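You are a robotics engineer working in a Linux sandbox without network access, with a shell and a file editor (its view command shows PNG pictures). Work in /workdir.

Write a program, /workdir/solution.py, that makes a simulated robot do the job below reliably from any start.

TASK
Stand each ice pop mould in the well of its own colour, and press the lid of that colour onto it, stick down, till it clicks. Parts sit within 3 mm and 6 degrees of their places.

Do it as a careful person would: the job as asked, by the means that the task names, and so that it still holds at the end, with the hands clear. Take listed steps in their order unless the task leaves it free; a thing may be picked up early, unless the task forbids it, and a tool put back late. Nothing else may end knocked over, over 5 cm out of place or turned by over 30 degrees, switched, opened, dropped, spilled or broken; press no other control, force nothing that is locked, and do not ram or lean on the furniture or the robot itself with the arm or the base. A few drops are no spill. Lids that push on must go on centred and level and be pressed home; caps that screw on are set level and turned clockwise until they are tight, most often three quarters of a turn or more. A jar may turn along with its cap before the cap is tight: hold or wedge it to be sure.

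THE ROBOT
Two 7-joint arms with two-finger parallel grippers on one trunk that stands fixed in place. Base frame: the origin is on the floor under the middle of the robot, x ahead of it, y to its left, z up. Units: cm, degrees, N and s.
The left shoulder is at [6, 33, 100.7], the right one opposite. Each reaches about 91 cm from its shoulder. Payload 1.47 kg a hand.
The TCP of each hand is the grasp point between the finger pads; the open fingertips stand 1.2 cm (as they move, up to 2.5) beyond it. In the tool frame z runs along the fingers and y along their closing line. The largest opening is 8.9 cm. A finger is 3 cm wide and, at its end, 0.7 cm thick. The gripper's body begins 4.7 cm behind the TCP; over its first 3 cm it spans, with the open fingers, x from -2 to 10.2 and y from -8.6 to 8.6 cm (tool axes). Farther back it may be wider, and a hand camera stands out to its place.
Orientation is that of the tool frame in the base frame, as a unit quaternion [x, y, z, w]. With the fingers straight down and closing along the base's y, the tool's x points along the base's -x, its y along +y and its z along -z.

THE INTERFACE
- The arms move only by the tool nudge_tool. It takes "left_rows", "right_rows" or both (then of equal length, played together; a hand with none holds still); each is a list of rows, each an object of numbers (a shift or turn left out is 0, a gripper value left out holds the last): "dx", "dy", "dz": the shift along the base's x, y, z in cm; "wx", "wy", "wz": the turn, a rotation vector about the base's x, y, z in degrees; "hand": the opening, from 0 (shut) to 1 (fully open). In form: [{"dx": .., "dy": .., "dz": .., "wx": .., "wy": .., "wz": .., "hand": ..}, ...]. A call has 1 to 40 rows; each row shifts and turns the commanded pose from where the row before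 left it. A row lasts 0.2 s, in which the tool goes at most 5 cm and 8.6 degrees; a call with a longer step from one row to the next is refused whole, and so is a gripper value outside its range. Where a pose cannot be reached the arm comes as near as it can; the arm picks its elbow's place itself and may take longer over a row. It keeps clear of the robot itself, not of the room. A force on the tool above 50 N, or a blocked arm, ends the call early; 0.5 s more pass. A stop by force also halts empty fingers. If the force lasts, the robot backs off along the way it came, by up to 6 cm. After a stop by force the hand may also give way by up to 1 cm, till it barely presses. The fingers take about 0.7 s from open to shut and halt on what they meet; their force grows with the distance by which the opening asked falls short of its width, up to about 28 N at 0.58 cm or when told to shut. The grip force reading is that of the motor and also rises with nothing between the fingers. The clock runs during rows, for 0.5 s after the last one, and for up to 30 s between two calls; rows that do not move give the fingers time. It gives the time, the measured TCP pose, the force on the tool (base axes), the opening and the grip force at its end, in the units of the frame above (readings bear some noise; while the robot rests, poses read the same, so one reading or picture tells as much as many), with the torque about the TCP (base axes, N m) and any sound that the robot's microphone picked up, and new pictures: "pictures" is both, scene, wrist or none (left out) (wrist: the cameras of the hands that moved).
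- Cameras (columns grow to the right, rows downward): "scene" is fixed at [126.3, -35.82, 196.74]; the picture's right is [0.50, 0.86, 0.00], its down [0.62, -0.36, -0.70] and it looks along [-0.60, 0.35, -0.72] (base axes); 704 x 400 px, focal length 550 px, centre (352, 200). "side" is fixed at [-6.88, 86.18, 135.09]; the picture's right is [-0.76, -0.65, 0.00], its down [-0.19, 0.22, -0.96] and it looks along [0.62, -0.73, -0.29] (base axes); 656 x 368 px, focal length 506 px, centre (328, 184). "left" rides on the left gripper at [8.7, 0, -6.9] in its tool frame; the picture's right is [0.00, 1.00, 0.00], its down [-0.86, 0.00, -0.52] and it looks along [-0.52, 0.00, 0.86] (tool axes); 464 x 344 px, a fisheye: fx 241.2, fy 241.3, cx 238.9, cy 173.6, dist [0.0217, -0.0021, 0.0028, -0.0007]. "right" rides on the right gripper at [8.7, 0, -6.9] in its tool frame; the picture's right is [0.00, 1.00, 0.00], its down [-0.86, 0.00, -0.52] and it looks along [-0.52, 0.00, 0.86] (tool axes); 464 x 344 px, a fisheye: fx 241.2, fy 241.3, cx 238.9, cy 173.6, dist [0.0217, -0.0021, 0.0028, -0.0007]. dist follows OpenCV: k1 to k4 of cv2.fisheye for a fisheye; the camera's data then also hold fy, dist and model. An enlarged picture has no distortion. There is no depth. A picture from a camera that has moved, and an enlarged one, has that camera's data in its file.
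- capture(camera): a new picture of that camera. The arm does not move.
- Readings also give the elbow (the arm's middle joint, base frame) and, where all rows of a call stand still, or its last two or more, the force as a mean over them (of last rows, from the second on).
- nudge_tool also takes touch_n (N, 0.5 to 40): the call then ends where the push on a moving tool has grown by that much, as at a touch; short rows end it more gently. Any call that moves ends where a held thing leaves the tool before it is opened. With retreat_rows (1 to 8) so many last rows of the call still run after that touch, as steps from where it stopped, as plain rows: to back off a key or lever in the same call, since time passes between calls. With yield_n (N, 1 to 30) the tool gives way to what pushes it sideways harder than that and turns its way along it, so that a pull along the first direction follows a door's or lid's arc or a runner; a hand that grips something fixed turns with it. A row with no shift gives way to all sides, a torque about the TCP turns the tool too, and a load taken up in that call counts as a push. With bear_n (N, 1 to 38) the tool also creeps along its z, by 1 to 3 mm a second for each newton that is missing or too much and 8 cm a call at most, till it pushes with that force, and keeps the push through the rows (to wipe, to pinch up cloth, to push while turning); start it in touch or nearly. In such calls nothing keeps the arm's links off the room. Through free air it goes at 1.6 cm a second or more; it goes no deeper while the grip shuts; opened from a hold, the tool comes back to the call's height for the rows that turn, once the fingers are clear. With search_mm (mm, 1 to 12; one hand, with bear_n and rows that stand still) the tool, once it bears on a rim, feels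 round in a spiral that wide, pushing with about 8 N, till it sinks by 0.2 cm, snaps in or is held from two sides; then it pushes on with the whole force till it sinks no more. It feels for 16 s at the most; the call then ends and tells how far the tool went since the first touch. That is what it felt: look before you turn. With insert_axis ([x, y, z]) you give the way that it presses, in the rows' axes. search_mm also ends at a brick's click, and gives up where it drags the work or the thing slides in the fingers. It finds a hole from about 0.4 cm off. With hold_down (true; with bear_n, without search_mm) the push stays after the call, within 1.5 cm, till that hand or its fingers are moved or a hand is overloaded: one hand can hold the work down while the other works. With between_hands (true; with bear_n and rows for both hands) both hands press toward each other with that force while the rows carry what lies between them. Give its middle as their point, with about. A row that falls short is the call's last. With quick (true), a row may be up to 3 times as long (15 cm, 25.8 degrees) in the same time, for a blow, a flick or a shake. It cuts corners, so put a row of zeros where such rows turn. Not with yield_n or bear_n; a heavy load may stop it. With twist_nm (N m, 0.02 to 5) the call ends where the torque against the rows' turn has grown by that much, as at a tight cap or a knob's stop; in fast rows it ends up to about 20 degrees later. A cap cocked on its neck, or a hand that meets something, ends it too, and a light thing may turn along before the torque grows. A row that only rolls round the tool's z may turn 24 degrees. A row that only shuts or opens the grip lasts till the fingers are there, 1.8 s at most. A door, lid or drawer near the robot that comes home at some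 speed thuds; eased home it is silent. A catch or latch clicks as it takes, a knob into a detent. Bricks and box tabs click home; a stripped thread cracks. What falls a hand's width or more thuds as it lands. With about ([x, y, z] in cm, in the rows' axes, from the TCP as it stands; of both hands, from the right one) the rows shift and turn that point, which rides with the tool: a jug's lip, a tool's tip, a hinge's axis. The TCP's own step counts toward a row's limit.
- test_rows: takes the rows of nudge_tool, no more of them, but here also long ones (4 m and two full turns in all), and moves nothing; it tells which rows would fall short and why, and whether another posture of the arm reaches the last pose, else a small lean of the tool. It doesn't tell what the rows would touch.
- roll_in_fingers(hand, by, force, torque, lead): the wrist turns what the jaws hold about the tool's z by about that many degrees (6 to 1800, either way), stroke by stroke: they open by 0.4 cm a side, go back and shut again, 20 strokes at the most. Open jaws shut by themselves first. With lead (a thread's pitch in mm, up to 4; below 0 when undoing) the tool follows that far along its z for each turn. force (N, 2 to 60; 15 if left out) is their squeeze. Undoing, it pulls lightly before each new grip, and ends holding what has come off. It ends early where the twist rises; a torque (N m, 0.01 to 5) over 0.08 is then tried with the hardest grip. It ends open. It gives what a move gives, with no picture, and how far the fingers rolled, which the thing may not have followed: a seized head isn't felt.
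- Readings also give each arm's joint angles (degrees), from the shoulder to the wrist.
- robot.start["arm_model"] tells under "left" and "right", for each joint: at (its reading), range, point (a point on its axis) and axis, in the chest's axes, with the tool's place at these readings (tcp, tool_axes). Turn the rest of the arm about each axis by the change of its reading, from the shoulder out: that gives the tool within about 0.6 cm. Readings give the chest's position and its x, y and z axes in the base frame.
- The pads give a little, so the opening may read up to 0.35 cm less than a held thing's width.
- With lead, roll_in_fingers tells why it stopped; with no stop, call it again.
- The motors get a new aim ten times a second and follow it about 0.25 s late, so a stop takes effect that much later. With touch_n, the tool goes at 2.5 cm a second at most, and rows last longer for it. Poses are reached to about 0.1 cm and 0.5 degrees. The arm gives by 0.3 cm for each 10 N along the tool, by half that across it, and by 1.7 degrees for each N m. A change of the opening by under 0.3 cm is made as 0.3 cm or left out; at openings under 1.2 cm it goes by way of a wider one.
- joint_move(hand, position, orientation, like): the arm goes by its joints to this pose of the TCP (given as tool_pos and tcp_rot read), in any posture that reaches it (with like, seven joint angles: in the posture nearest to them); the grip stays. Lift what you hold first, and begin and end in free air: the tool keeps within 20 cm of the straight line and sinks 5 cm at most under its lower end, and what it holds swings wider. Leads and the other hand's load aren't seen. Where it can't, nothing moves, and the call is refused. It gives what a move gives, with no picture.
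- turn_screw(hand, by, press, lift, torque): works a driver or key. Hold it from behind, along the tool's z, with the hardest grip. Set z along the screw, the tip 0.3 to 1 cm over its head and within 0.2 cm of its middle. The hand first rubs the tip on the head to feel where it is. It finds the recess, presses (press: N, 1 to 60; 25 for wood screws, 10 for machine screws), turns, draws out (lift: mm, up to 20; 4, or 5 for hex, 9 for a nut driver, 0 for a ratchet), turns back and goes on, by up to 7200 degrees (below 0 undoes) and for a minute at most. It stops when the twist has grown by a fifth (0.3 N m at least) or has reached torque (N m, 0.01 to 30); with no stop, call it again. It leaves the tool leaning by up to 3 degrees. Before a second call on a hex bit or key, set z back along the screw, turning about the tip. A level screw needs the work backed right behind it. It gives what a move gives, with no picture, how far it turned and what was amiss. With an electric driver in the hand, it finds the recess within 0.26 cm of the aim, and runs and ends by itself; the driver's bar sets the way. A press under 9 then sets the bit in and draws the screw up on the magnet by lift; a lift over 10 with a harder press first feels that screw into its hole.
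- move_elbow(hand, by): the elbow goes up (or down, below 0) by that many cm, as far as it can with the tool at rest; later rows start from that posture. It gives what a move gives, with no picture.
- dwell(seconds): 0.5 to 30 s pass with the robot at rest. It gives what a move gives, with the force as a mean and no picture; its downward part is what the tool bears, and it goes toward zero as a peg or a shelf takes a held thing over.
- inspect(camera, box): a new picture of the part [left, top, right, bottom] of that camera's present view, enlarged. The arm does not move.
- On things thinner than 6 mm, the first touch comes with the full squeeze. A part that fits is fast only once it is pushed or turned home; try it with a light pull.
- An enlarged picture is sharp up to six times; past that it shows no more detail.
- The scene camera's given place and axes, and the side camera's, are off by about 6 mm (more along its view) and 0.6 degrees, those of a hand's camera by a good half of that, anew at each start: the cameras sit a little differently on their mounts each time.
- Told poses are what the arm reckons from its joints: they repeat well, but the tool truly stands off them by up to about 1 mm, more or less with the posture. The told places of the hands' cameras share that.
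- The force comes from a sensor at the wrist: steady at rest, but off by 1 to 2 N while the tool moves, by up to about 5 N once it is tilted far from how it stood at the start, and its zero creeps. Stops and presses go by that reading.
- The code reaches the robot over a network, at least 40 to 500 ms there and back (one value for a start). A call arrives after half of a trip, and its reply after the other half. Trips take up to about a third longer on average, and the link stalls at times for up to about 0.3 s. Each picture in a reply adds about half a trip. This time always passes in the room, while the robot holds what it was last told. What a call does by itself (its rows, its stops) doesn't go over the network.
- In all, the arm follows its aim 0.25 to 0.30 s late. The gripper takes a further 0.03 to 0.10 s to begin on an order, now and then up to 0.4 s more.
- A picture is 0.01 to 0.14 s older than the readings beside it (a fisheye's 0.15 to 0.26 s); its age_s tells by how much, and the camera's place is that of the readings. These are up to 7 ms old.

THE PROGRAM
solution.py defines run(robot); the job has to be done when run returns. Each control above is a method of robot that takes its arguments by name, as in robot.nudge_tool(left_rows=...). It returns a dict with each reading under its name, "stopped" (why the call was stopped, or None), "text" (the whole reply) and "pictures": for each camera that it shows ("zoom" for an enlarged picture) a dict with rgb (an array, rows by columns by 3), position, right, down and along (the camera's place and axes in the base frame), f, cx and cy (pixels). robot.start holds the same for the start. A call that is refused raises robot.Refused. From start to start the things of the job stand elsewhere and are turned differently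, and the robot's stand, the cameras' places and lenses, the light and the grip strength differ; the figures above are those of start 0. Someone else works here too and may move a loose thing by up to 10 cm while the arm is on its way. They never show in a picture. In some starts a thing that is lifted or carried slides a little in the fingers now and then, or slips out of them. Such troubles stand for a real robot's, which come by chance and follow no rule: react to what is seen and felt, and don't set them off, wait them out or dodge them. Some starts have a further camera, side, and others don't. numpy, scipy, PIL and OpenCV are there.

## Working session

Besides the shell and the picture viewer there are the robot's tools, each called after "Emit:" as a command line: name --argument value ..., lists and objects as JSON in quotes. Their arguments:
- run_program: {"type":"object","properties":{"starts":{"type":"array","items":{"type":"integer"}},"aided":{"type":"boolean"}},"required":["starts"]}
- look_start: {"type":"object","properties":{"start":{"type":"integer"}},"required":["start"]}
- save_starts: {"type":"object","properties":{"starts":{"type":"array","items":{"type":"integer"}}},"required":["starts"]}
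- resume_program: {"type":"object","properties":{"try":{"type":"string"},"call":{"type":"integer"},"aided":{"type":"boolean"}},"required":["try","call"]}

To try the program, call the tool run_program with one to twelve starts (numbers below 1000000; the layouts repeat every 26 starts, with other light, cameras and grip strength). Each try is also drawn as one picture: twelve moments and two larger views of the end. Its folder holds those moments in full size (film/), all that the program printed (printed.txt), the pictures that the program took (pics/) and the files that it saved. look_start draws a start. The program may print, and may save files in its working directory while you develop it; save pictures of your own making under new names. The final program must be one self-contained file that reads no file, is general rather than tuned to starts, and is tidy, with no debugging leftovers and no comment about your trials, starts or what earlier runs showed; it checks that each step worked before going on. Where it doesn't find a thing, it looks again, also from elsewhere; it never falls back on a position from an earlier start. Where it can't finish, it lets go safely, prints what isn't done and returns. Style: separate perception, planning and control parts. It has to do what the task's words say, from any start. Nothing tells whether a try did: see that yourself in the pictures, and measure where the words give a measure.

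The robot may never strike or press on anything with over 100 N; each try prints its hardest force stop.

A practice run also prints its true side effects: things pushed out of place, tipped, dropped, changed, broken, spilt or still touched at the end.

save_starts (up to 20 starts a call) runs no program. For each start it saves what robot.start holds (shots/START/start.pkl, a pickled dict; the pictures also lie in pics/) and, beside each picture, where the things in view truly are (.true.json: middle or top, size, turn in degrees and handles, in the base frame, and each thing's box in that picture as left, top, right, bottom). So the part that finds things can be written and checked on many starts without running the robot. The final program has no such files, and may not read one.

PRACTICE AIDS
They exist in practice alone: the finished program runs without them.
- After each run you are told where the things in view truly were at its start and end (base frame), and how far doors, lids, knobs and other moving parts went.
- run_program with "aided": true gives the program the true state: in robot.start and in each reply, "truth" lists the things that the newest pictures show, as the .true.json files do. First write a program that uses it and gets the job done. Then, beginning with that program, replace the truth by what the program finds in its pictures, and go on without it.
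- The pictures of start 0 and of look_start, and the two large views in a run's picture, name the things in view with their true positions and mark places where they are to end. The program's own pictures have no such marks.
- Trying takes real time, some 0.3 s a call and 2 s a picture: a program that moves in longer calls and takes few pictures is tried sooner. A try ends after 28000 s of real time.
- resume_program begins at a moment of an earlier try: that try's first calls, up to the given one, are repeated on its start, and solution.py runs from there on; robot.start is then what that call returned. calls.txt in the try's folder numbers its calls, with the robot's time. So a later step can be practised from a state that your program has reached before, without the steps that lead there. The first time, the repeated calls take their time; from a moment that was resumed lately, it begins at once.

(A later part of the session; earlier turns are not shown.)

```bash
cd /workdir; cat src/e_arm.py src/f_room.py src/h_hand.py
```

```text
# =============================================================================
# Planning: the arms' kinematics
# =============================================================================

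class Arm:
    """Kinematics of one arm, for many postures at a time."""
    STIFFNESS = np.array([1500, 1500, 1000, 1000, 1000, 800, 800])  # of the joints, N m a radian
    TOOL_GIVE = np.diag([0.015, 0.015, 0.03])                       # cm for each N, in the tool's axes

    def __init__(self, start, side):
        model = start["arm_model"][side]
        chest = shift(*start["chest position"])
        chest[:3, :3] = np.array(start["chest axes"]).T
        self.rest, self.limits = np.array(model["at"]), np.array(model["range"])
        self.points, self.axes = apply(chest, model["point"]), unit(np.array(model["axis"]) @ chest[:3, :3].T)
        self.tool = shift(*apply(chest, model["tcp"]))
        self.tool[:3, :3] = Rotation.from_matrix(chest[:3, :3] @ np.array(model["tool_axes"]).T).as_matrix()
        self.shoulder = self.points[0]
        posture = np.array([-22.0, -12, 0, 88, 0, 100, 0])
        self.parked = self.forward(posture)[0][0], posture

    def may_reach(self, pose):
        return np.linalg.norm(pose[:3, 3] - 25 * pose[:3, 2] - self.shoulder) < 74

    def forward(self, joints):
        """Tool poses of the postures, and a point on each joint's axis and its direction."""
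        joints = np.atleast_2d(joints)
        poses, points, axes = np.tile(np.eye(4), (len(joints), 1, 1)), [], []
        for point, axis, angles in zip(self.points, self.axes, np.radians(joints - self.rest).T):
            points.append(poses[:, :3, :3] @ point + poses[:, :3, 3])
            axes.append(poses[:, :3, :3] @ axis)
            cross, angles = np.cross(np.eye(3), axis), angles[:, None, None]
            link = np.tile(np.eye(4), (len(joints), 1, 1))
            link[:, :3, :3] += np.sin(angles) * cross + (1 - np.cos(angles)) * (cross @ cross)
            link[:, :3, 3] = point - link[:, :3, :3] @ point
            poses = poses @ link
        return poses @ self.tool, np.stack(points, 1), np.stack(axes, 1)

    def give(self, joints):
        """The step (cm, degrees) by which the tool gives way, as a matrix on the force."""
        (tool,), (points,), (axes,) = self.forward(joints)
        levers = np.cross(axes, tool[:3, 3] - points)
        bends = levers / 100 / self.STIFFNESS[:, None]
        return np.r_[levers.T @ bends + tool[:3, :3] @ self.TOOL_GIVE @ tool[:3, :3].T, np.degrees(axes.T @ bends)]

    def sweep(self, start, end):
        """Tool poses on the joints' way from one posture to another."""
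        count = int(np.abs((end - start) * [1, 1, 1, 1, 0.5, 0.5, 0.2]).max() / 1.5) + 2
        return self.forward(np.linspace(start, end, count))[0]

    def solve(self, poses):
        """Postures with the elbow straight up that reach the poses, and their strain."""
        poses = np.reshape(poses, (-1, 4, 4))
        wrist = poses[:, :3, 3] - 25 * poses[:, :3, 2] - self.shoulder
        joints = np.tile([0.0, 15, 0, 80, 0, 80, 0], (len(poses), 1))
        joints[:, 0] = np.degrees(np.arctan2(wrist[:, 1], wrist[:, 0])) * np.sign(self.axes[0, 2])
        for _ in range(28):
            tools, points, axes = self.forward(joints)
            twist = Rotation.from_matrix(poses[:, :3, :3] @ tools[:, :3, :3].transpose(0, 2, 1)).as_rotvec()
            roll = (twist * axes[:, 6]).sum(1)
            error = np.c_[(poses[:, :3, 3] - tools[:, :3, 3]) / 30, twist]
            jacobian = np.concatenate([np.cross(axes, tools[:, None, :3, 3] - points) / 30, axes], 2)
            jacobian[:, 2] = 0
            normal = jacobian.transpose(0, 2, 1) @ jacobian + 1e-3 * np.eye(6)
            step = (jacobian @ np.linalg.solve(normal, error[..., None]))[..., 0]
            step *= np.minimum(1, 0.35 / np.maximum(np.abs(step[:, :6]).max(1, keepdims=True), 1e-9))
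            step[np.abs(roll) > 0.8] = np.eye(7)[6] * roll[np.abs(roll) > 0.8, None]
            joints += np.degrees(step)
            joints[:, 3] = np.clip(joints[:, 3], 30, 175)
            if ((np.abs(step).max(1) < 1e-4) | (joints[:, 3] == 30)).all():
                break
        joints[:, 6] = wrapped(joints[:, 6])
        return joints, np.where(np.linalg.norm(error, axis=1) < 2e-3, self.strain(joints), np.inf)

    def strain(self, joints):
        """0 for an easy posture; more near a limit, the other shoulder, a stretched elbow or a straight wrist."""
        to_limit = np.minimum(joints - self.limits[:, 0], self.limits[:, 1] - joints).min(1)
        slack = np.stack([(to_limit - 10) / 30, (joints[:, 3] - 42) / 25, (joints[:, 5] - 15) / 25,
                          (135 - np.abs(joints[:, 4])) / 30, (joints[:, 1] + 50) / 30, (68 - joints[:, 0]) / 15])
        return np.where(slack.min(0) < 0, np.inf, (np.maximum(1 - slack, 0) ** 2).sum(0))


# =============================================================================
# Planning: keeping clear
# =============================================================================

def surface_points(solids, spacing=0.5):
    """Points spread over the solids' surfaces."""
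    points = []
    for solid in solids:
        lower, upper = (np.r_[ring, ring[:1]] for ring in (solid.lower, solid.upper))
        around = np.r_[0, np.cumsum(np.linalg.norm(np.diff(upper, axis=0), axis=1))]
        marks = np.arange(0, around[-1], spacing)
        lower, upper = (np.stack([np.interp(marks, around, axis) for axis in ring.T], 1) for ring in (lower, upper))
        shares = np.linspace(0, 1, int((upper[0, 2] - lower[0, 2]) / spacing) + 2)
        points += [lower + share * (upper - lower) for share in shares]
        points += [(ring + ring.mean(0)) / 2 for ring in (lower, upper)]
    return np.concatenate(points)


SURFACES = {kind: surface_points(solids) for kind, solids in SHAPES.items()}
BOUNDS = {kind: np.array([(solid.corners.min(0), solid.corners.max(0)) for solid in solids])
          for kind, solids in SHAPES.items()}
PLATE_SURFACE = surface_points([PLATE])
BOX_CORNERS = np.array(list(itertools.product((0, 1), repeat=3)))


def corners_of(boxes):
    return boxes[:, BOX_CORNERS, [0, 1, 2]].reshape(-1, 3)


def hand_points(tool, opening):
    """Points spread over a hand's surface."""
    points = []
    for low, high in hand_boxes(opening):
        grid = np.stack(np.meshgrid(*[np.linspace(a, b, int((b - a) / 1.2) + 2) for a, b in zip(low, high)]), -1)
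        points.append(grid[((grid == low) | (grid == high)).any(-1)])
    return apply(tool, np.concatenate(points))


def distance_to_points(boxes, pose, points, limit=3.0):
    """Least distance of the posed boxes from the points (below zero: they overlap), up to the limit."""
    local = (points - pose[:3, 3]) @ pose[:3, :3]
    local = local[((local > boxes[:, 0].min(0) - limit) & (local < boxes[:, 1].max(0) + limit)).all(1), None]
    return np.maximum(boxes[:, 0] - local, local - boxes[:, 1]).max(2).min(initial=limit)


class Obstacles:
    """The table, the known parts and the unknown things that stand beyond them."""
    CLUTTER_HEIGHT = 11.5

    def __init__(self, scene, but=(), extra=np.zeros((0, 3))):
        self.table = scene.table
        self.far_edge = 0.0 if scene.zone is None else scene.zone[:, 0, 0].max() + 2.0
        points = [apply(piece.pose, SURFACES[piece.kind]) for piece in scene.pieces(but)]
        if scene.rack is not None and ("rack", None) not in but:
            points.append(apply(scene.rack, PLATE_SURFACE))
        self.points = np.concatenate(points + [extra])

    def ceiling(self, pose):
        """The height above which nothing stands near the pose."""
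        near = np.linalg.norm(self.points[:, :2] - pose[:2, 3], axis=1) < 14
        return self.points[near & (self.points[:, 2] < self.table + 15), 2].max(initial=self.table + 10)

    def hand_clearance(self, tools, opening):
        boxes = hand_boxes(opening)
        lowest = (np.array(tools)[:, 2] @ np.c_[corners_of(boxes), np.ones(8 * len(boxes))].T).min()
        return min([lowest - self.table] + [distance_to_points(boxes, tool, self.points) for tool in tools])

    def load_clearance(self, tools, load):
        return min(distance_to_points(BOUNDS[load.kind], tool @ load.pose, self.points) for tool in tools)

    def intrusion(self, tools, opening, load=None):
        """How far the hand or its load reaches in among the unknown things."""
        corners = corners_of(hand_boxes(opening))
        corners = corners if load is None else np.r_[corners, load.corners()]
        points = np.concatenate([apply(tool, corners) for tool in tools])
        return max(np.minimum(points[:, 0] - self.far_edge, 2 * (self.table + self.CLUTTER_HEIGHT - points[:, 2])).max(), 0)

    def passage(self, tools, opening, load=None):
        """Least clearance of a hand and its load that pass through free air."""
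        clearance = self.hand_clearance(tools, opening)
        if load is not None:
            lowest = min(load.moved(tool).corners()[:, 2].min() for tool in tools)
            clearance = min(clearance, self.load_clearance(tools, load), lowest - self.table)
        return clearance


# =============================================================================
# Control: one hand
# =============================================================================

class Setback(Exception):
    """A step did not work out; the job looks at the table again and goes on from there."""


class Hand:
    """Moves one hand and keeps track of its pose and of what it holds."""

    def __init__(self, robot, side):
        self.robot, self.side = robot, side
        self.arm = Arm(robot.start, side)
        self.lens = View(robot.start["pictures"][side])
        self.mount = None     # correction of the camera's told pose, once it is calibrated
        self.load = None      # the held piece, in the tool's frame
        self.held_width = 0.0
        self.way_out = []     # poses by which the hand leaves its present work
        self.clicked = False  # whether a click was heard since the fingers last shut
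        self.read(robot.start)
        self.pose = self.measured

    def read(self, reply):
        self.joints, self.force, self.opening, position, rotation = (
            np.array(reply[f"{self.side}_{name}"], float)[()]
            for name in ("joint angles", "wrist_force", "opening", "tool_pos", "tcp_rot"))
        self.measured = shift(*position)
        self.measured[:3, :3] = Rotation.from_quat(rotation).as_matrix()
        self.settled = False

    def carried(self):
        """The held piece in the base frame, as a list."""
        return [] if self.load is None else [self.load.moved(self.pose)]

    # ---- moving ----

    def command(self, target, control, **arguments):
        """Call a control that is to end at the target pose; returns whether it was stopped early."""
        reply = control(**arguments)
        self.read(reply)
        self.pose = self.measured if reply["stopped"] else target
        self.clicked |= bool(re.search("heard:.*(snap|click)", reply["text"]))
        if self.load is not None and self.opening < 0.45 * self.held_width:
            lost, self.load = self.load, None
            raise Setback(f"the {lost.colour} {lost.kind} slipped out of the {self.side} hand")
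        return bool(reply["stopped"])

    def glide(self, poses, pace=2.5, opening=None, **options):
        """Go straight from pose to pose at that many cm a row, and set the fingers on the way."""
        rows = []
        for start, end in zip([self.pose] + poses, poses):
            step = step_between(start, end)
            count = int(max(np.linalg.norm(step[:3]) / pace, np.linalg.norm(step[3:]) / 5)) + 1
            rows += [dict(zip(("dx", "dy", "dz", "wx", "wy", "wz"), map(float, step / count)))] * count
        if opening is not None:
            rows[0] = dict(rows[0], hand=float(min(opening / FULL_OPENING, 1.0)))
        return self.command(poses[-1], self.robot.nudge_tool, **{f"{self.side}_rows": rows}, **options)

    def expect(self, target):
        distance, angle = gap_between(self.measured, target)
        if distance > 0.8 or angle > 3:
            self.pose = self.measured
            raise Setback(f"the {self.side} hand stopped {distance:.1f} cm and {angle:.0f} degrees short")

    def move(self, poses, opening=None):
        self.glide(poses, opening=opening)
        self.expect(poses[-1])

    def travel(self, stops):
        """Go by the joints from stop to stop; returns whether the robot took that way."""
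        for pose, posture in stops:
            try:
                self.command(pose, self.robot.joint_move, hand=self.side, position=pose[:3, 3].tolist(),
                             orientation=Rotation.from_matrix(pose[:3, :3]).as_quat().tolist(), like=posture.tolist())
            except self.robot.Refused:
                return False
            self.expect(pose)
        return True

    def back_out(self):
        if self.way_out:
            self.move(self.way_out)
            self.way_out = []

    # ---- touching ----

    def glide_true(self, target, pace, **options):
        """Go to the target, making up first for what the arm stands off its aim."""
        aim, self.pose = self.pose, self.measured
        return self.glide([aim, target], pace, **options)

    def feel(self, target):
        """Go straight toward the target till something is in the way; returns how much of the way is left."""
        for _ in range(3):
            start = self.pose
            if not self.glide_true(target, 0.5, touch_n=3.0):
                self.expect(target)
                return 0.0
            left = gap_between(self.pose, target)[0]
            if left < 0.9 or gap_between(start, self.pose)[0] < 0.25:
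                break
        return left

    def set_on(self, target, push):
        """Go to the target and so much further that the tool would push on it with that force."""
        self.glide_true(stepped(target, self.arm.give(self.joints) @ push), 0.4)

    def press_till_click(self, axis, zero):
        """Push along the axis, harder step by step and never sideways, then ease off."""
        for push in (15, 25, 34, 42):
            step = self.arm.give(self.joints) @ (push * axis + self.force - zero)
            if self.clicked or self.glide([stepped(self.pose, step)], 0.5):
                break
        self.glide([self.measured], 1.0)

    # ---- the fingers ----

    def set_fingers(self, opening):
        rows = [{"hand": float(min(opening / FULL_OPENING, 1.0))}]
        self.command(self.pose, self.robot.nudge_tool, **{f"{self.side}_rows": rows})

    def open(self, opening):
        self.load = None
        if abs(self.opening - min(opening, FULL_OPENING)) > 0.3:
            self.set_fingers(opening)

    def grip(self, load, width):
        """Shut the fingers on the load; they open again if they don't meet its width."""
        self.set_fingers(0.0)
        if not max(width - 0.5, 0.5 * width) < self.opening < width + 0.45:
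            met = self.opening
            self.open(width + PICK_PLAY)
            raise Setback(f"the fingers shut to {met:.1f} cm on the {load.colour} {load.kind}")
        self.load, self.held_width, self.clicked = load, self.opening, False

    # ---- the camera ----

    def look(self, points=None, screens=()):
        """A view from the hand's camera: all of it, or enlarged around the points."""
        if not self.settled:
            time.sleep(0.4)
            self.settled = True
        mount = np.eye(4) if self.mount is None else self.mount
        if points is None:
            picture = self.robot.capture(camera=self.side)["pictures"][self.side]
        else:
            pixels = self.lens.project(points, self.pose @ CAMERA @ mount)
            half = np.clip(0.55 * np.ptp(pixels, axis=0).max() + 14, 40, self.lens.size.min() // 2 - 1)
            middle = np.clip((pixels.min(0) + pixels.max(0)) / 2, half, self.lens.size - half)
            corner, size = (middle - half).astype(int), int(2 * half)
            box = [*corner.tolist(), *(corner + size).tolist()]
            picture = self.robot.inspect(camera=self.side, box=box)["pictures"]["zoom"]
        self.pose = camera_pose(picture) @ inverse(CAMERA)
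        return View(picture, mount, hand_screens(self.pose, self.opening) + list(screens))
```

```bash
cd /workdir; cat src/g_plan.py
```

```text
# =============================================================================
# Planning: grasps and the ways of the hands
# =============================================================================

Grasp = namedtuple("Grasp", "cost pose width")  # the tool's pose in the part's frame
# A hand comes to the gate, where it looks, goes on to `above` and straight down to the work.
# From the height `near` over the work on it may touch something.
Visit = namedtuple("Visit", "cost posture gate above work near")
Handover = namedtuple("Handover", "cost posture gate taker_gate grasp")
Fetch = namedtuple("Fetch", "cost hand grasp visit")

PICK_PLAY, RELEASE_PLAY = 2.0, 0.55  # by how much the fingers are wider than the part
TAKER_BACK = 7.0                     # how far off the lid the taking hand waits and looks


def grasp_family(cost, widths, tilts, height, depth=None):
    """Grasps across a part's sides and ends (widths), the tool tilted from the part's z.

    `height(reach)` is the TCP's place along z, given how far the fingertips reach along it.
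    With `depth` the fingertips end that far beyond the part's axis, for a part that lies.
    """
    for spin, tilt in itertools.product(range(0, 360, 90), {sign * tilt for tilt in tilts for sign in (1, -1)}):
        across_ends = spin % 180 > 0
        sine, cosine = np.sin(np.radians(tilt)), np.cos(np.radians(tilt))
        if widths[across_ends] is None or tilt == -180:
            continue
        offset = 0.0 if depth is None else np.sign(sine) * (depth - 2.45 * abs(sine) - 1.5 * abs(cosine))
        pose = turn(z=spin) @ shift(offset, 0, height(2.45 * abs(cosine) + 1.5 * abs(sine))) @ turn(y=tilt)
        yield Grasp(cost + 0.5 * across_ends + (2 * sine ** 2 if depth is None else 0.0), pose, widths[across_ends])


LEANS = np.array([0, 15, 28, 40])
GRASPS = {
    "mould": [*grasp_family(0.0, (2.76, 4.56), 180 - LEANS, lambda reach: MOULD_HEIGHT - 0.2),
              *grasp_family(2.0, (2.7, 4.45), (145, 135, 125), lambda reach: 7.3, depth=1.0),
              *grasp_family(2.0, (2.6, 4.3), (90,), lambda reach: 5.0, depth=0.9),
              *grasp_family(2.0, (2.3, 4.1), (45,), lambda reach: 1.5, depth=0.8)],
    "lid": [*grasp_family(0.0, (STICK_WIDTH, None), 180 - LEANS, lambda reach: LID_HEIGHT - 1.05),
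            *grasp_family(0.0, (HANDLE_WIDTH, 3.79), LEANS, lambda reach: CAP_BACK - 0.2 - reach),
            *grasp_family(1.0, (3.48, 5.27), (70, 90, 110), lambda reach: CAP_LIP - 0.3, depth=1.3)],
}


def cheapest(plans):
    return min((plan for plan in plans if plan is not None), key=lambda plan: plan.cost, default=None)


def between(start, end, spacing=1.5):
    """Poses along the straight line from one pose to another."""
    step = step_between(start, end)
    return [stepped(start, share * step) for share in np.linspace(0, 1, int(np.linalg.norm(step[:3]) / spacing) + 2)]


def spots_around(work, load, excess):
    """Tool poses to try for a lid that met its mould's rim, by `excess` higher than it was seen to be.

    A camera judges distance worst, so the likeliest lies along its line of sight; a ring follows.
    """
    lid = work @ load.pose
    axis, across = lid[:3, 2], work[:3, 1]
    sight = unit(apply(lid, [0, 0, CAP_LIP]) - (work @ CAMERA)[:3, 3])
    steep = sight @ axis
    middle = -excess * steep / (steep ** 2 + 0.15) * (sight - steep * axis)
    ring = [0.25 * (np.cos(angle) * np.cross(across, axis) + np.sin(angle) * across)
            for angle in np.radians([0, 180, 60, 240, 120, 300])]
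    return [shift(*middle + offset) @ work for offset in [np.zeros(3)] + ring if np.linalg.norm(middle + offset) > 0.1]


def load_of(part, grasp):
    """The part as the grasp holds it, in the tool's frame."""
    return Piece(*part, inverse(grasp.pose))


class Planner:
    """Chooses hands, grasps and ways. It reads the hands' state, and moves nothing."""

    def __init__(self, scene, hands):
        self.scene, self.hands = scene, hands
        self.unlucky = []  # gates from which a step went wrong

    def doubts(self, gates):
        """The extra cost of gates that are much like an unlucky one."""
        return sum(2.0 * (np.linalg.norm((gates - gate) * [10, 10, 10, 1], axis=(1, 2)) < 4) for gate in self.unlucky)

    def other(self, hand):
        return self.hands[1 - self.hands.index(hand)]

    # ---- through free air ----

    def routes(self, hand, pose, posture):
        """Clear ways for the arm's joints to take the hand to the pose, each a list of (pose, posture)."""
        other = self.other(hand)
        extra = [hand_points(other.pose, other.opening)] + [apply(piece.pose, SURFACES[piece.kind])
                                                            for piece in other.carried()]
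        obstacles = Obstacles(self.scene, extra=np.concatenate(extra))
        vias = np.array([hand.pose, hand.arm.forward((hand.joints + posture) / 2)[0][0], pose])
        vias[1, :3, 3] = (hand.pose[:3, 3] + pose[:3, 3]) / 2
        vias[:, :2, 3] += 5 * unit(hand.arm.shoulder[:2] - vias[:, :2, 3])
        vias[:, 2, 3] += 6
        first, middle, last = ([stop] if np.isfinite(strain) else [] for *stop, strain in zip(vias, *hand.arm.solve(vias)))
        narrow = []
        for stops in ([], middle, first, last, first + last, first + middle + last, first + [hand.arm.parked] + last):
            stops = stops + [(pose, posture)]
            corners = [hand.joints] + [stop[1] for stop in stops]
            legs = [hand.arm.sweep(start, end) for start, end in zip(corners, corners[1:])]
            if all(leg[:, 2, 3].min() > min(leg[0, 2, 3], leg[-1, 2, 3]) - 4.5 for leg in legs):
                tools = np.concatenate(legs)
                clearance = (obstacles.passage(tools, hand.opening, hand.load)
                             - obstacles.intrusion(tools, hand.opening, hand.load))
                if clearance > 1.4:
                    yield stops
                elif clearance > 0.5:
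                    narrow.append((clearance, stops))
        yield from (stops for _, stops in sorted(narrow, key=lambda way: -way[0]))

    def viewpoints(self, hand, eyes, target):
        """Ways (cost, pose, posture) to look at the target from one of the eyes, the easiest first."""
        poses = []
        for eye in eyes:
            along = unit(np.subtract(target, eye))
            right = unit(np.cross(along, [1, 0, 0]))
            camera = shift(*eye)
            camera[:3, :3] = np.c_[right, np.cross(along, right), along]
            poses += [camera @ turn(z=roll) @ inverse(CAMERA) for roll in range(0, 360, 30)]
        postures, strains = hand.arm.solve(poses)
        costs = strains + np.abs(postures - hand.joints).max(1) / 300
        obstacles = Obstacles(self.scene)
        return [(costs[k], poses[k], postures[k]) for k in np.argsort(costs) if np.isfinite(costs[k])
                and obstacles.passage([poses[k] @ shift(z=2)], hand.opening, hand.load) > 2
                and obstacles.intrusion([poses[k] @ shift(z=2)], hand.opening, hand.load) == 0]

    def calibration_stops(self, hand, count=5):
        """Stops from which the camera sees the rack, turned as differently as can be."""
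        middle = self.scene.rack[:3, 3]
        eyes = [middle + [x, y, 31] for x in (-22, -11, 0, 9) for y in (-22, -11, 0, 11, 22)]
        options = self.viewpoints(hand, eyes, middle)
        options = [option for option in options if option[0] < options[0][0] + 1.0]
        chosen = options[:1]
        while 0 < len(chosen) < count:
            chosen.append(max(options, key=lambda option: min(
                np.linalg.norm((option[1] @ CAMERA - taken[1] @ CAMERA)[:3, :3] * [1, 0, 3]) for taken in chosen)))
        return [option[1:] for option in sorted(chosen, key=lambda option: option[2][6])]

    # ---- down to the work ----

    def visit(self, hand, works, load, opening, around, socket=0.0, sight=None):
        """The best visit to one of the tool poses, with the load one way and open fingers the other.

        The load comes straight down from above the height `socket`. `sight` is a piece that
        the camera should see from the gate.
        """
        ways, nears, fingers = [], [], corners_of(hand_boxes(opening))
        for work in works:
            if work[2, 2] > -0.5 or not hand.arm.may_reach(work):
                continue
            part, tips = load.moved(work).corners()[:, 2], apply(work, fingers)[:, 2].min()
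            free = max(part.max() - tips, socket - part.min()) + 1.0
            full = max(around.ceiling(work) + 2.0 - min(part.min(), tips), free)
            inward = unit(hand.arm.shoulder[:2] - work[:2, 3])
            for pull, rise in ((0, full), (6, full), (6, (free + full) / 2), (6, free), (11, (free + full) / 2), (11, free)):
                ways.append((shift(*pull * inward, full) @ work, shift(z=rise) @ work, work))
                nears.append(free)
        if not ways:
            return None
        postures, strains = hand.arm.solve(ways)
        postures, ways = postures.reshape(-1, 3, 7), np.array(ways)
        costs = (strains.reshape(-1, 3) @ [0.4, 0.4, 0.7] + np.abs(postures[:, 0] - hand.joints).max(1) / 600
                 + 0.03 * np.linalg.norm(ways[:, 0, :3, 3] - ways[:, 1, :3, 3], axis=1) + self.doubts(ways[:, 0]))
        costs[np.abs(postures - postures[:, :1]).max((1, 2)) > 70] = np.inf
        best = None
        for k in np.argsort(costs):
            if costs[k] >= (np.inf if best is None else best.cost):
                break
            gate, above, work = ways[k]
            down, across = between(above, work), between(gate, above)
            tight = min(around.hand_clearance(down, opening), around.load_clearance(down, load))
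            wide = around.passage(across, opening, load)
            if tight > (-0.15 if socket else 0.15) and wide > 0.7:
                cost = (costs[k] + 0.6 * max(1.0 - tight, 0) + 0.5 * max(1.8 - wide, 0)
                        + 0.3 * around.intrusion(ways[k], opening, load))
                if sight is not None:
                    cost += 3 * self.unseen(sight, gate, opening, load if socket else None)
                best = cheapest([best, Visit(cost, postures[k, 0], gate, above, work, nears[k])])
        return best

    def unseen(self, piece, tool, opening, load):
        """The share of the piece's rim that the camera can't see from the tool pose."""
        rim, camera = apply(piece.pose, piece.solids[0].upper), tool @ CAMERA
        pieces = self.scene.pieces(but=[piece.part]) + ([] if load is None else [load.moved(tool)])
        covered = hidden(rim, camera[:3, 3], hand_screens(tool, opening) + solids_of(pieces), 0.2)
        return (covered | (unit(rim - camera[:3, 3]) @ camera[:3, 2] < 0.8)).mean()

    def seat_visit(self, hand, load, width):
        """A visit that brings the load to its place."""
        seat = self.scene.seat(load.part)
        works = [seat.pose @ turn(z=spin) @ inverse(load.pose) for spin in (0, 180)]
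        around = Obstacles(self.scene, but=[load.part, ("well", load.colour), ("mould", load.colour), ("rack", None)])
        if load.kind == "mould":
            return self.visit(hand, works, load, width + RELEASE_PLAY, around, self.scene.table + WELL_HEIGHT)
        mould = self.scene.seat(("mould", load.colour))
        return self.visit(hand, works, load, width + RELEASE_PLAY, around, mould.corners()[:, 2].max(), mould)

    def free_spots(self, part, room):
        """Places on the table with that much room around them, those handy for both arms first."""
        outline = self.scene.zone[:, 0]
        grid = np.mgrid[outline[:, 0].min():outline[:, 0].max():2, outline[:, 1].min():outline[:, 1].max():2]
        points, spots = Obstacles(self.scene, but=[part]).points[:, :2], []
        for spot in sorted(grid.reshape(2, -1).T, key=lambda spot: np.hypot(spot[0], abs(spot[1]) + 30)):
            if (cv2.pointPolygonTest(self.scene.zone, tuple(spot), True) > room - 3
                    and np.linalg.norm(points - spot, axis=1).min() > room
                    and all(np.linalg.norm(spot - taken) > 5 for taken in spots)):
                spots.append(spot)
        return spots

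    def rest_visits(self, hand, load, width):
        """Visits that put the load down on a free spot, standing if it can be."""
        around = Obstacles(self.scene, but=[load.part])
        for rest, room in zip(RESTS[load.kind], (5.0, 7.0)):
            for spot in self.free_spots(load.part, room)[:4]:
                bases = [shift(*spot, self.scene.table) @ turn(z=angle) @ rest for angle in range(0, 360, 30)]
                visits = [self.visit(hand, [base @ turn(z=spin) @ inverse(load.pose) for spin in (0, 180)],
                                     load, width + PICK_PLAY, around) for base in bases]
                yield from sorted(filter(None, visits), key=lambda visit: visit.cost)[:4]

    # ---- from hand to hand ----

    def handover(self, giver, load, width, grasp):
        """Where the giver should hold the lid for the other hand to take it with the grasp."""
        taker, opening = self.other(giver), grasp.width + PICK_PLAY
        ahead = min(self.scene.zone[:, 0, 0].mean(), 58.0)
        axis = 90 if giver.side == "right" else -90
        lids = np.array([shift(ahead, 0, self.scene.table + rise) @ turn(z=swing) @ turn(x=axis + tip) @ turn(z=roll)
                         for rise in (22, 26) for swing in (-25, 0, 25) for tip in (-25, 0, 25)
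                         for roll in range(0, 360, 45)])
        gives = lids @ inverse(load.pose)
        postures, strains = giver.arm.solve(gives)
        obstacles, best = Obstacles(self.scene, but=[load.part]), None
        giver_points = hand_points(inverse(load.pose), width + PICK_PLAY)
        for pose in (grasp.pose, turn(z=180) @ grasp.pose):
            if distance_to_points(hand_boxes(opening), pose, giver_points) < 0.6:
                continue
            takes = np.stack([lids @ pose, lids @ pose @ shift(z=-TAKER_BACK)], 1)
            taker_postures, taker_strains = taker.arm.solve(takes)
            costs = (strains + taker_strains.reshape(-1, 2).max(1) + 0.08 * (lids[:, 2, 3] - lids[:, 2, 3].min()) + self.doubts(gives)
                     + (np.abs(postures - giver.joints).sum(1) + np.abs(taker_postures[::2] - taker.arm.parked[1]).sum(1)) / 900)
            for k in np.argsort(costs):
                if costs[k] >= (np.inf if best is None else best.cost):
                    break
                if (obstacles.passage([gives[k], gives[k] @ shift(z=-TAKER_BACK)], width + PICK_PLAY, load) > 2.5
                        and obstacles.passage(takes[k], opening) > 2.5):
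                    best = Handover(costs[k], postures[k], gives[k], takes[k, 1], grasp._replace(pose=pose))
        return best

    # ---- whole ways of a part ----

    def seat_grasps(self, hand, part):
        """The grasps with which the hand could seat the part, each with the whole cost, best first."""
        visits = [(grasp, self.seat_visit(hand, load_of(part, grasp), grasp.width)) for grasp in GRASPS[part[0]]
                  if grasp.pose[0, 1] + grasp.pose[1, 1] > 0]  # the others are these, turned by half
        return sorted((grasp._replace(cost=grasp.cost + visit.cost) for grasp, visit in visits if visit),
                      key=lambda grasp: grasp.cost)

    def onward(self, hand, load, width, relays, takers):
        """The next step for a held part on a way with that many stops on the table, or None.

        `takers` holds for each hand its grasps for seating the part, if that is a lid.
        """
        if relays:
            return next((visit for visit in self.rest_visits(hand, load, width)
                         if self.fetch(load.moved(visit.work), relays - 1, takers, tries=1)), None)
        plan = self.seat_visit(hand, load, width)
        for grasp in takers[self.other(hand)][:4]:
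            if plan is None:
                plan = self.handover(hand, load, width, grasp)
                plan = plan and plan._replace(cost=plan.cost + grasp.cost)
        return plan

    def fetch(self, piece, relays, takers, tries):
        """The best of so many picks that get the piece on a way with that many stops, or None."""
        around = Obstacles(self.scene, but=[piece.part])
        picks = []
        for hand, grasp in itertools.product(self.hands, GRASPS[piece.kind]):
            if relays or piece.kind == "mould" or takers[hand] or takers[self.other(hand)]:
                visit = self.visit(hand, [piece.pose @ grasp.pose], load_of(piece.part, grasp),
                                   grasp.width + PICK_PLAY, around, sight=piece)
                picks += [Fetch(grasp.cost + visit.cost, hand, grasp, visit)] if visit else []
        plans = []
        for pick in sorted(picks, key=lambda pick: pick.cost):
            step = self.onward(pick.hand, load_of(piece.part, pick.grasp), pick.grasp.width, relays, takers)
            plans += [pick._replace(cost=pick.cost + step.cost)] if step else []
            if len(plans) == tries:
                break
        return cheapest(plans)

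    def next_step(self, part):
        """What to do next for the part, and whether that is a stop on the table; None if there is no way."""
        takers = {hand: self.seat_grasps(hand, part) if part[0] == "lid" else [] for hand in self.hands}
        holder = next((hand for hand in self.hands if hand.load is not None), None)
        for relays in range(3):
            if holder is None:
                plan = self.fetch(self.scene.loose[part], relays, takers, tries=1 if relays else 8)
            else:
                plan = self.onward(holder, holder.load, holder.opening, relays, takers)
            if plan is not None:
                return plan, relays > 0
        return None, False
```

```bash
cd /workdir; cat src/i_job.py; cat dev/hook.py dev/h.py dev/build.sh dev/dry.py
```

```text
# =============================================================================
# Control: the job
# =============================================================================

class Job:
    EFFORT = 32  # that one part may take; a step counts 1 and a setback 4
    # Where the camera looks over the table from (x, y), and where it looks again if need be.
    LOOKOUTS = (((48, 30), (50, 10), (50, -10), (48, -30)),
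                ((62, 42), (38, 45), (62, 18), (62, -18), (38, -48), (62, -45)))

    def __init__(self, robot):
        self.hands = [Hand(robot, side) for side in HANDS]
        self.refused = robot.Refused
        self.scene = Scene()
        self.planner = Planner(self.scene, self.hands)

    @property
    def holder(self):
        return next((hand for hand in self.hands if hand.load is not None), None)

    # ---- moving ----

    def travel(self, hand, pose, posture):
        if max(gap_between(hand.pose, pose)) < 0.8:
            return
        for refusals in range(4):
            stops = next(itertools.islice(self.planner.routes(hand, pose, posture), refusals, None), None)
            if stops is not None and hand.travel(stops):
                return
        raise Setback(f"the {hand.side} hand has no clear way")

    def park(self, hand):
        self.travel(hand, *hand.arm.parked)

    def go_alone(self, hand, pose, posture):
        self.park(self.planner.other(hand))
        self.travel(hand, pose, posture)

    # ---- looking ----

    def look_around(self, lookouts):
        views, table = [], self.scene.table
        for x, y in lookouts:
            hand = self.holder or self.hands[y < 0]
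            options = self.planner.viewpoints(hand, [(x, y, table + 38), (x - 8, y, table + 36)], (max(x, 58), y, table))
            if options:
                self.go_alone(hand, *options[0][1:])
                views.append((hand, hand.look(screens=solids_of(hand.carried()))))
        return views

    def calibrate(self, hand):
        views = []
        for stop in self.planner.calibration_stops(hand):
            self.go_alone(hand, *stop)
            views.append(hand.look(self.scene.rack_corners()))
        if len(views) < 3:
            raise Setback(f"the {hand.side} camera can't get a view of the rack")
        rough = Search(views).polish(WELLS, self.scene.rack, np.diag([0.4, 0.4, 0.3, 0, 0, 2])[[0, 1, 2, 5]])
        mount, rack, share = calibrate(views, rough, [])
        if share < MEASURED:
            raise Setback(f"the {hand.side} camera's views of the rack don't agree")
        hand.mount, self.scene.rack = mount, rack

    def survey(self):
        """Find the rack and all parts; the cameras are calibrated on the rack the first time."""
        views, missing = [], None
        for lookouts in self.LOOKOUTS:
            views += self.look_around(lookouts)
            if not self.scene.find_rack([view for _, view in views]):
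                continue
            for hand in self.hands[::-1]:
                if hand.mount is None:
                    self.calibrate(hand)
            for hand, view in views:
                view.pose = view.told @ hand.mount
            wanted = [part for part in PARTS if self.holder is None or part != self.holder.load.part]
            missing = self.scene.find_parts([view for _, view in views], wanted)
            if not missing:
                break
        if missing is None:
            raise Setback("the rack is not to be seen")
        if self.scene.zone is None:
            self.scene.mark_zone()

    def check_surroundings(self, hand):
        for kind, colour in self.scene.gone(hand.look(screens=solids_of(hand.carried()))):
            self.scene.forget((kind, colour))
            raise Setback(f"the {colour} {kind} is no longer where it was")

    def check_load(self, holder, viewer):
        """Measure with the viewer's camera how the held part sits in the holder's fingers."""
        screens = [] if viewer is holder else hand_screens(holder.pose, holder.opening)
        guess, others = holder.load, self.scene.pieces()
        for widen in (False, True):
            if widen:
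                guess = find_load(viewer.look(screens=screens), holder.pose, guess, others)
            view = viewer.look(guess.moved(holder.pose).corners(), screens)
            load = measure_load(view, holder.pose, guess, others)
            if load is not None:
                holder.load = load
                return
        raise Setback(f"the {guess.colour} {guess.kind} isn't seen in the fingers as it should be")

    def check_place(self, hand, part):
        """Measure the pose at which the part will first touch its place."""
        scene = self.scene
        if part[0] == "mould":
            if not scene.measure_rack(hand.look(scene.rack_corners()), hand.carried()):
                raise Setback("the rack isn't seen where it was")
            return scene.seat(part).pose
        mould = scene.seat(("mould", part[1]))
        pose = scene.measure_seated(hand.look(apply(mould.pose, mould.solids[0].upper)), mould.part, hand.carried())
        if pose is None:
            raise Setback(f"the {part[1]} mould isn't seen in its well")
        return pose @ shift(z=MOULD_HEIGHT + LID_TOUCH) @ turn(x=180)

    # ---- the steps ----

    def arrive(self, hand, visit):
        self.go_alone(hand, visit.gate, visit.posture)
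        self.check_surroundings(hand)
        if hand.load is not None:
            self.check_load(hand, hand)

    @staticmethod
    def approach(hand, visit, work, opening=None):
        """Go from the gate to just over the corrected work pose, unless that needs a new plan."""
        distance, angle = gap_between(visit.work, work)
        if distance > 1.2 or angle > 12:
            return False
        gate, above = hand.pose, shift(*visit.above[:3, 3] - visit.work[:3, 3]) @ work
        hand.way_out = [above, gate] if gap_between(above, gate)[0] > 2 else [above]
        hand.move([above, above, shift(z=visit.near) @ work], opening)
        return True

    @staticmethod
    def take(hand, work, part, grasp):
        hand.open(grasp.width + PICK_PLAY)
        if hand.feel(work) > 0.3:
            raise Setback(f"the fingers met something on their way to the {part[1]} {part[0]}")
        hand.grip(load_of(part, grasp), grasp.width)

    @staticmethod
    def lower(hand, work, beyond):
        """Lower the load to the work pose, or till it touches up to so far beyond it."""
        height = hand.feel(shift(z=-beyond) @ work) - beyond
        if height > 0.6:
            raise Setback(f"the {hand.load.colour} {hand.load.kind} met something {height:.1f} cm too high")

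    def pick(self, part, hand, grasp, visit):
        self.arrive(hand, visit)
        if not self.scene.measure_loose(hand.look(self.scene.loose[part].corners()), part):
            self.scene.forget(part)
            raise Setback(f"the {part[1]} {part[0]} isn't seen where it was")
        work = self.scene.loose[part].pose @ grasp.pose
        if self.approach(hand, visit, work, grasp.width + PICK_PLAY):
            self.take(hand, work, part, grasp)
            self.scene.forget(part)
            hand.back_out()

    def pass_over(self, plan):
        giver, grasp = self.holder, plan.grasp
        taker = self.planner.other(giver)
        self.go_alone(giver, plan.gate, plan.posture)
        self.travel(taker, plan.taker_gate, taker.arm.solve(plan.taker_gate)[0][0])
        self.check_load(giver, taker)
        work = giver.carried()[0].pose @ grasp.pose
        distance, angle = gap_between(work @ shift(z=-TAKER_BACK), plan.taker_gate)
        if distance > 3 or angle > 12:
            return
        taker.way_out = [work @ shift(z=-TAKER_BACK)]
        taker.move([work @ shift(z=-4.2)], grasp.width + PICK_PLAY)
        self.take(taker, work, giver.load.part, grasp)
        taker.way_out, giver.way_out = [], [giver.pose @ shift(z=-TAKER_BACK)]
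        giver.open(giver.opening + PICK_PLAY)
        giver.back_out()
        self.park(giver)

    def put_down(self, visit, checked=True):
        hand = self.holder
        piece = hand.load.moved(visit.work)
        if checked:
            self.arrive(hand, visit)
        else:
            self.go_alone(hand, visit.gate, visit.posture)
        work = piece.pose @ inverse(hand.load.pose)
        if self.approach(hand, visit, work):
            if checked:
                self.lower(hand, work, 0.5)
            else:
                hand.feel(shift(z=-1.0) @ work)
            hand.open(hand.opening + PICK_PLAY)
            self.scene.loose[piece.part] = piece
            hand.back_out()

    def press_on(self, hand, work):
        """Feel the lid over its mould's rim, and press it till it clicks."""
        axis, step = (work @ hand.load.pose)[:3, 2], CAP_LIP - LID_TOUCH
        lift, zero = shift(*-2.2 * step * axis), hand.force

        def height_at(spot):
            """Set the lid on lightly; returns how far short of the work pose it stays."""
            if gap_between(hand.pose, lift @ spot)[0] > 0.01:
                hand.glide([lift @ spot], 1.0)
            hand.set_on(spot, 6 * axis)
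            return (work - hand.measured)[:3, 3] @ axis

        self.lower(hand, lift @ work, 0.0)
        for over_rim in (0.5 * step, -np.inf):  # the second time, the height as it was seen isn't trusted
            first = height_at(work)
            if first > over_rim and not hand.clicked:
                spots = spots_around(work, hand.load, first - step)
                drops = (first - height_at(spot) for spot in spots)
                if next((drop for drop in drops if abs(drop) > 0.6 * step), 0.0) <= 0:
                    height_at(work)
            hand.press_till_click(axis, zero)
            if hand.clicked:
                return
        raise Setback(f"the {hand.load.colour} lid didn't click")

    def seat(self, visit):
        hand, scene = self.holder, self.scene
        part = hand.load.part
        within = inverse(scene.seat(part).pose) @ visit.work @ hand.load.pose  # one way round or the other
        self.arrive(hand, visit)
        work = self.check_place(hand, part) @ within @ inverse(hand.load.pose)
        if not self.approach(hand, visit, work):
            return
        if part[0] == "mould":
            self.lower(hand, work, 0.5)
        else:
            hand.clicked = False
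            self.press_on(hand, work)
        hand.open(hand.opening + RELEASE_PLAY)
        scene.seated.add(part)
        self.planner.unlucky.clear()
        hand.back_out()
        if scene.measure_seated(hand.look(scene.seat(part).corners()), part, []) is None:
            raise Setback(f"the {part[1]} {part[0]} isn't seen in its place")

    def advance(self, part):
        """Take the next step for the part."""
        plan, relay = self.planner.next_step(part)
        if plan is None:
            raise Setback(f"there is no way to get the {part[1]} {part[0]} to its place")
        try:
            if isinstance(plan, Fetch):
                self.pick(part, plan.hand, plan.grasp, plan.visit)
            elif isinstance(plan, Handover):
                self.pass_over(plan)
            elif relay:
                self.put_down(plan)
            else:
                self.seat(plan)
        except Setback:
            if part not in self.scene.seated:
                self.planner.unlucky.append(plan.visit.gate if isinstance(plan, Fetch) else plan.gate)
            raise

    def give_up(self, hand):
        """Put the held part down on a free spot."""
        visit = next(self.planner.rest_visits(hand, hand.load, hand.opening), None)
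        if visit is None:
            raise Setback("there is no free spot on the table")
        self.put_down(visit, checked=False)

    # ---- the whole job ----

    def undone(self):
        return [part for part in PARTS if part not in self.scene.seated]

    def next_part(self, efforts):
        if self.holder is not None:
            return self.holder.load.part
        return next((part for part in PARTS if part in self.scene.loose and efforts[part] < self.EFFORT
                     and (part[0] == "mould" or ("mould", part[1]) in self.scene.seated)), None)

    def run(self):
        """Work till all is done or nothing more can be; returns the parts that are not in place."""
        efforts, steps_since_survey = Counter(), None
        while max(efforts.values(), default=0) < 2 * self.EFFORT:
            part = None
            try:
                for hand in self.hands:
                    hand.back_out()
                if steps_since_survey is None:
                    self.survey()
                    steps_since_survey = 0
                part = self.next_part(efforts)
                if part is None:
                    if steps_since_survey == 0 or not self.undone():
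                        break
                    raise Setback("not all parts were found")
                efforts[part] += 1
                steps_since_survey += 1
                if efforts[part] > self.EFFORT:
                    self.give_up(self.holder)
                else:
                    self.advance(part)
            except (Setback, self.refused) as setback:
                print(f"Setback: {setback}.")
                efforts[part] += 4 if part else 10
                steps_since_survey = None
        for hand in self.hands:
            if hand.load is None:
                with contextlib.suppress(Setback):
                    self.park(hand)
        return self.undone()


def run(robot):
    undone = Job(robot).run()
    print("Not done: " + ", ".join(f"{colour} {kind}" for kind, colour in undone) if undone else "All done.")


# ---- development hook (not part of the final program) ----
import pickle, sys, traceback
np.set_printoptions(suppress=True, precision=2, linewidth=200)
LOG = []
def six(T): return np.r_[T[:3,3],Rotation.from_matrix(T[:3,:3]).as_rotvec(degrees=True)]
NOW = [0.0, 0]; PICS = [-1]
def say(*a): print('%6.1f c%d' % tuple(NOW), *a)
class Spy:
    def __init__(s, r): s.r = r; s.start = r.start; s.Refused = r.Refused
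    def __getattr__(s, n):
        def f(**k):
            try: x = getattr(s.r, n)(**k)
            except s.r.Refused as e: say('REFUSED', n, e); raise
            NOW[1] += 1; PICS[0] += n in ('capture', 'inspect')
            if 'time' in x: NOW[0] = x['time']
            ls = [l for l in x['text'].split('\n') if 'heard' in l]
            if ls or (x['stopped'] and 'as much as was asked' not in x['stopped']): say('  !', n, ls, x['stopped'])
            return x
        return f
_vi = View.__init__
def vi(s, picture, *a, **k):
    _vi(s, picture, *a, **k); s.call = PICS[0]; s.meta = {q: v for q, v in picture.items() if q != 'rgb'}
View.__init__ = vi
def vrec(v): return dict(call=v.call, meta=v.meta, mount=inverse(v.told) @ v.pose, screens=[((so.lower, so.upper), p) for so, p in v.screens])
def prec(ps): return [(p.kind, p.colour, p.pose) for p in ps]
_measure = measure; NM = [0]
def measure(*a, **k):
    NM[0] += 1; return _measure(*a, **k)
_refine = refine
def refine(view, body, pose, spread, others):
    NM[0] = 0; t = time.process_time(); r = _refine(view, body, pose, spread, others)
    by = sys._getframe(1).f_code.co_name
    LOG.append(dict(what='measure', by=by, views=[vrec(view)], body=prec(body), pose=pose, spread=spread, others=prec(others), result=r))
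    say('   ', by, body[0].part, 'p%d' % view.call, six(inverse(pose) @ r[0]), '%.2f' % r[1], 'n%d cpu %.1f' % (NM[0], time.process_time() - t))
    return r
_calibrate = calibrate
def calibrate(views, rack, others):
    r = _calibrate(views, rack, others)
    LOG.append(dict(what='calibrate', views=[vrec(v) for v in views], pose=rack, result=r))
    say('calibrate', six(r[0]), six(r[1]), '%.2f' % r[2], 'from', six(rack)); return r
_fp = Scene.find_parts
def fp(s, views, wanted):
    seated = set(s.seated); t = time.process_time(); r = _fp(s, views, wanted)
    LOG.append(dict(what='parts', views=[vrec(v) for v in views], rack=s.rack, seated=seated, wanted=wanted, loose=prec(s.loose.values())))
    say('parts: missing', r, 'seated', sorted(s.seated), 'cpu %.1f' % (time.process_time() - t))
    for p in s.loose.values(): print('      ', p.part, p.pose[:3, 3], 'axis', p.pose[:3, 2], 'yaw %.0f' % heading(p.pose))
    return r
Scene.find_parts = fp
_ns = Planner.next_step
def ns(s, part):
    t = time.process_time(); plan, relay = _ns(s, part)
    d = ''
    if isinstance(plan, Fetch): d = (plan.hand.side, plan.grasp.width, plan.visit.work[:3, 3], plan.visit.work[:3, 0], plan.visit.work[:3, 2], plan.visit.gate[:3, 3], plan.visit.posture.round())
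    if isinstance(plan, Visit): d = (plan.work[:3, 3], plan.work[:3, 0], plan.work[:3, 2], plan.gate[:3, 3], plan.posture.round())
    if isinstance(plan, Handover): d = (plan.grasp.width, plan.grasp.pose[:3, 2], plan.gate[:3, 3], plan.gate[:3, 2], plan.posture.round())
    say('PLAN', part, type(plan).__name__, 'relay' * relay, plan and '%.2f' % plan.cost, *d, 'cpu %.1f' % (time.process_time() - t))
    return plan, relay
Planner.next_step = ns
def wrap(name, show):
    old = getattr(Hand, name)
    def new(s, *a, **k):
        r = old(s, *a, **k); show(s, r, *a); return r
    setattr(Hand, name, new)
wrap('feel', lambda s, r, t, *a: say('   feel left %.2f' % r, 'off', step_between(t, s.measured)))
wrap('grip', lambda s, r, l, w: say('   grip %.2f of %.2f' % (s.opening, w), s.force))
wrap('set_on', lambda s, r, t, p: say('     set_on off', step_between(t, s.measured), 'F', s.force, 'open %.2f' % s.opening))
_glide = Hand.glide
def glide(s, *a, **k):
    r = _glide(s, *a, **k)
    if sys._getframe(1).f_code.co_name == 'press_till_click': say('     press', six(s.measured), 'F', s.force, 'open %.2f' % s.opening)
    return r
Hand.glide = glide
_travel = Hand.travel
def travel(s, stops):
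    if len(stops) > 1: say('   via', len(stops) - 1)
    q = s.joints; r = _travel(s, stops)
    d = s.joints - stops[-1][1]
    if not r or max(abs(d[0] + d[2]), abs(d[[1, 3, 4, 5, 6]]).max()) > 8: say('   POSTURE', s.side, q, s.joints, [x[1] for x in stops])
    return r
Hand.travel = travel
_run = run
def run(robot):
    try: _run(Spy(robot))
    except Exception: traceback.print_exc(file=sys.stdout)
    say('cpu', time.process_time())
    pickle.dump(LOG, open('log.pkl', 'wb'))
import glob,pickle,time,sys
exec(''.join(open(f).read() for f in sorted(glob.glob('/workdir/src/[a-z]_*.py'))))
from PIL import Image
np.set_printoptions(suppress=True,precision=2,linewidth=170)
def overlay(v,pieces,others=(),sc=1.5,reach=.1):
    im=cv2.resize(v.rgb,None,fx=sc,fy=sc,interpolation=cv2.INTER_CUBIC)
    for p in pieces:
        P,k,n=edge_points(v,p,list(pieces)+list(others))
        for q,kk in zip(v.project(P),k): cv2.circle(im,tuple(np.round((q+.5)*sc-.5).astype(int)),1,[(0,255,255),(255,255,255),(255,255,255),(0,255,0)][kk],-1)
    return im
def sheet(ims,cols,out='/workdir/tmp/m.png'):
    h=max(i.shape[0] for i in ims);w=max(i.shape[1] for i in ims)
    W=np.zeros((h*((len(ims)+cols-1)//cols),w*cols,3),np.uint8)
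    for k,i in enumerate(ims): W[(k//cols)*h:(k//cols)*h+i.shape[0],(k%cols)*w:(k%cols)*w+i.shape[1]]=i
    Image.fromarray(W).save(out)
def six(T): return np.r_[T[:3,3],Rotation.from_matrix(T[:3,:3]).as_rotvec(degrees=True)]
import json,os
def pic(run,call):
    f=sorted((f for f in glob.glob(f'/workdir/runs/{run}*/pics/*.png') if not os.path.basename(f).startswith('000_')),key=lambda f:int(os.path.basename(f).split('_')[0]))[call]
    d=json.load(open(f[:-3]+'json')); d['rgb']=np.array(Image.open(f).convert('RGB')); return d
def logof(run): return pickle.load(open(glob.glob(f'/workdir/runs/{run}*/log.pkl')[0],'rb'))
class Scr(Solid):
    def __init__(s,lo,up):
        Solid.__init__(s,(lo[:,0].max(),lo[:,1].max(),.05,lo[0,2]),(up[:,0].max(),up[:,1].max(),.05,up[0,2]))
def viewof(run,r):
    d=dict(r['meta']); d['rgb']=pic(run,r['call'])['rgb']
    return View(d,r['mount'],[(Scr(*so),p) for so,p in r['screens']])
def pcs(l): return [Piece(*x) for x in l]
PAL=np.array([(255,130,200),(40,80,255),(0,200,0),(255,255,0),(220,0,0),(120,90,60),(230,230,230),(0,0,0)],np.uint8)
def matched(v,pieces,others=(),reach=.12,sc=2,gamma=.6):
    im=cv2.resize((255*(v.rgb/255)**gamma).astype(np.uint8),None,fx=sc,fy=sc,interpolation=cv2.INTER_CUBIC)
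    px=lambda q: tuple(np.round((q+.5)*sc-.5).astype(int))
    for p in pieces:
        P,k,n=edge_points(v,p,list(pieces)+list(others))
        for q in v.project(P): cv2.circle(im,px(q),2,(255,0,0),-1)
        P,n,t,_=match_edges(v,p,list(pieces)+list(others),reach)
        for q,tt in zip(v.project(P),t): cv2.circle(im,px(q),2,(0,255,0),-1); cv2.line(im,px(q),px(tt),(255,255,0),1)
    return im
#!/bin/bash
# build.sh [extra files]: solution.py = src + extras
cd /workdir; cat src/[a-z]_*.py "$@" > solution.py; python -m py_compile solution.py && wc -l solution.py
exec(open('/workdir/dev/h.py').read())
class FH:
    def __init__(s,start,side):
        s.side=side; s.arm=Arm(start,side); s.pose,s.joints=s.arm.parked; s.opening=4.; s.load=None
    def carried(s): return [] if s.load is None else [s.load.moved(s.pose)]
def lean(T): return round(np.degrees(np.arccos(np.clip(-T[2,2],-1,1))))
def dry(lay,start,verbose=False,parts=PARTS,seated=(),zone=None):
    sc=Scene(); sc.rack=lay['rack']; sc.loose={p:Piece(*p,lay[p]) for p in PARTS if p in lay}; sc.mark_zone()
    if zone is not None: sc.zone=zone
    for p in seated: sc.seated.add(p); sc.loose.pop(p,None)
    H=[FH(start,s) for s in HANDS]; pl=Planner(sc,H); out=[]; ok=True
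    def go(h,pose,q):
        if np.abs(q-h.joints).max()<1: return ''
        r=next(pl.routes(h,pose,q),None); h.pose,h.joints=pose,q
        return '!NOROUTE' if r is None else '~'*(len(r)-1)
    def alone(h,pose,q): o=pl.other(h); return go(o,*o.arm.parked)+go(h,pose,q)
    for part in parts:
        if part not in sc.loose: continue
        txt=part[0][0]+part[1][0]+':'
        for n in range(10):
            plan,relay=pl.next_step(part)
            hold=next((h for h in H if h.load),None)
            if plan is None:
                txt+=' !NONE'; ok=False
                for h in H: h.load=None
                break
            if isinstance(plan,Fetch):
                h=plan.hand; h.opening=plan.grasp.width+2; txt+=alone(h,plan.visit.gate,plan.visit.posture)
                txt+=' %s%s%d'%(h.side[0].upper(),'e' if plan.grasp.width>3.6 else 's',lean(plan.visit.work))
                h.load=load_of(part,plan.grasp); h.opening=plan.grasp.width; del sc.loose[part]
            elif isinstance(plan,Handover):
                t=pl.other(hold); t.opening=plan.grasp.width+2
                txt+=alone(hold,plan.gate,plan.posture)+go(t,plan.taker_gate,t.arm.solve(plan.taker_gate)[0][0])+'>'
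                t.pose=plan.taker_gate@shift(z=7); t.joints=t.arm.solve(t.pose)[0][0]; t.load=load_of(part,plan.grasp); t.opening=plan.grasp.width
                hold.load=None; hold.opening+=2; hold.pose=hold.pose@shift(z=-7); hold.joints=hold.arm.solve(hold.pose)[0][0]
                txt+=go(hold,*hold.arm.parked)+('e' if plan.grasp.width>3.6 else 's')
            else:
                txt+=alone(hold,plan.gate,plan.posture); piece=hold.load.moved(plan.work); hold.load=None
                txt+=' %s%d(%.1f)'%('RELAY' if relay else '',lean(plan.work),plan.cost)
                if relay: sc.loose[part]=piece
                else: sc.seated.add(part); break
        else: txt+=' !LOOP'; ok=False
        out.append(txt)
    return ok and not any('!' in t for t in out),out
if __name__=='__main__':
    L=pickle.load(open(sys.argv[1],'rb'))
    for i in map(int,sys.argv[2:]):
        t=time.time(); ok,out=dry(L[i],pickle.load(open(f'/workdir/shots/{i%20}/start.pkl','rb')))
        print(i,ok,'%.0fs'%(time.time()-t),L[i]['rack'][:2,3].round(),round(heading(L[i]['rack'])),' | '.join(out),flush=True)
```

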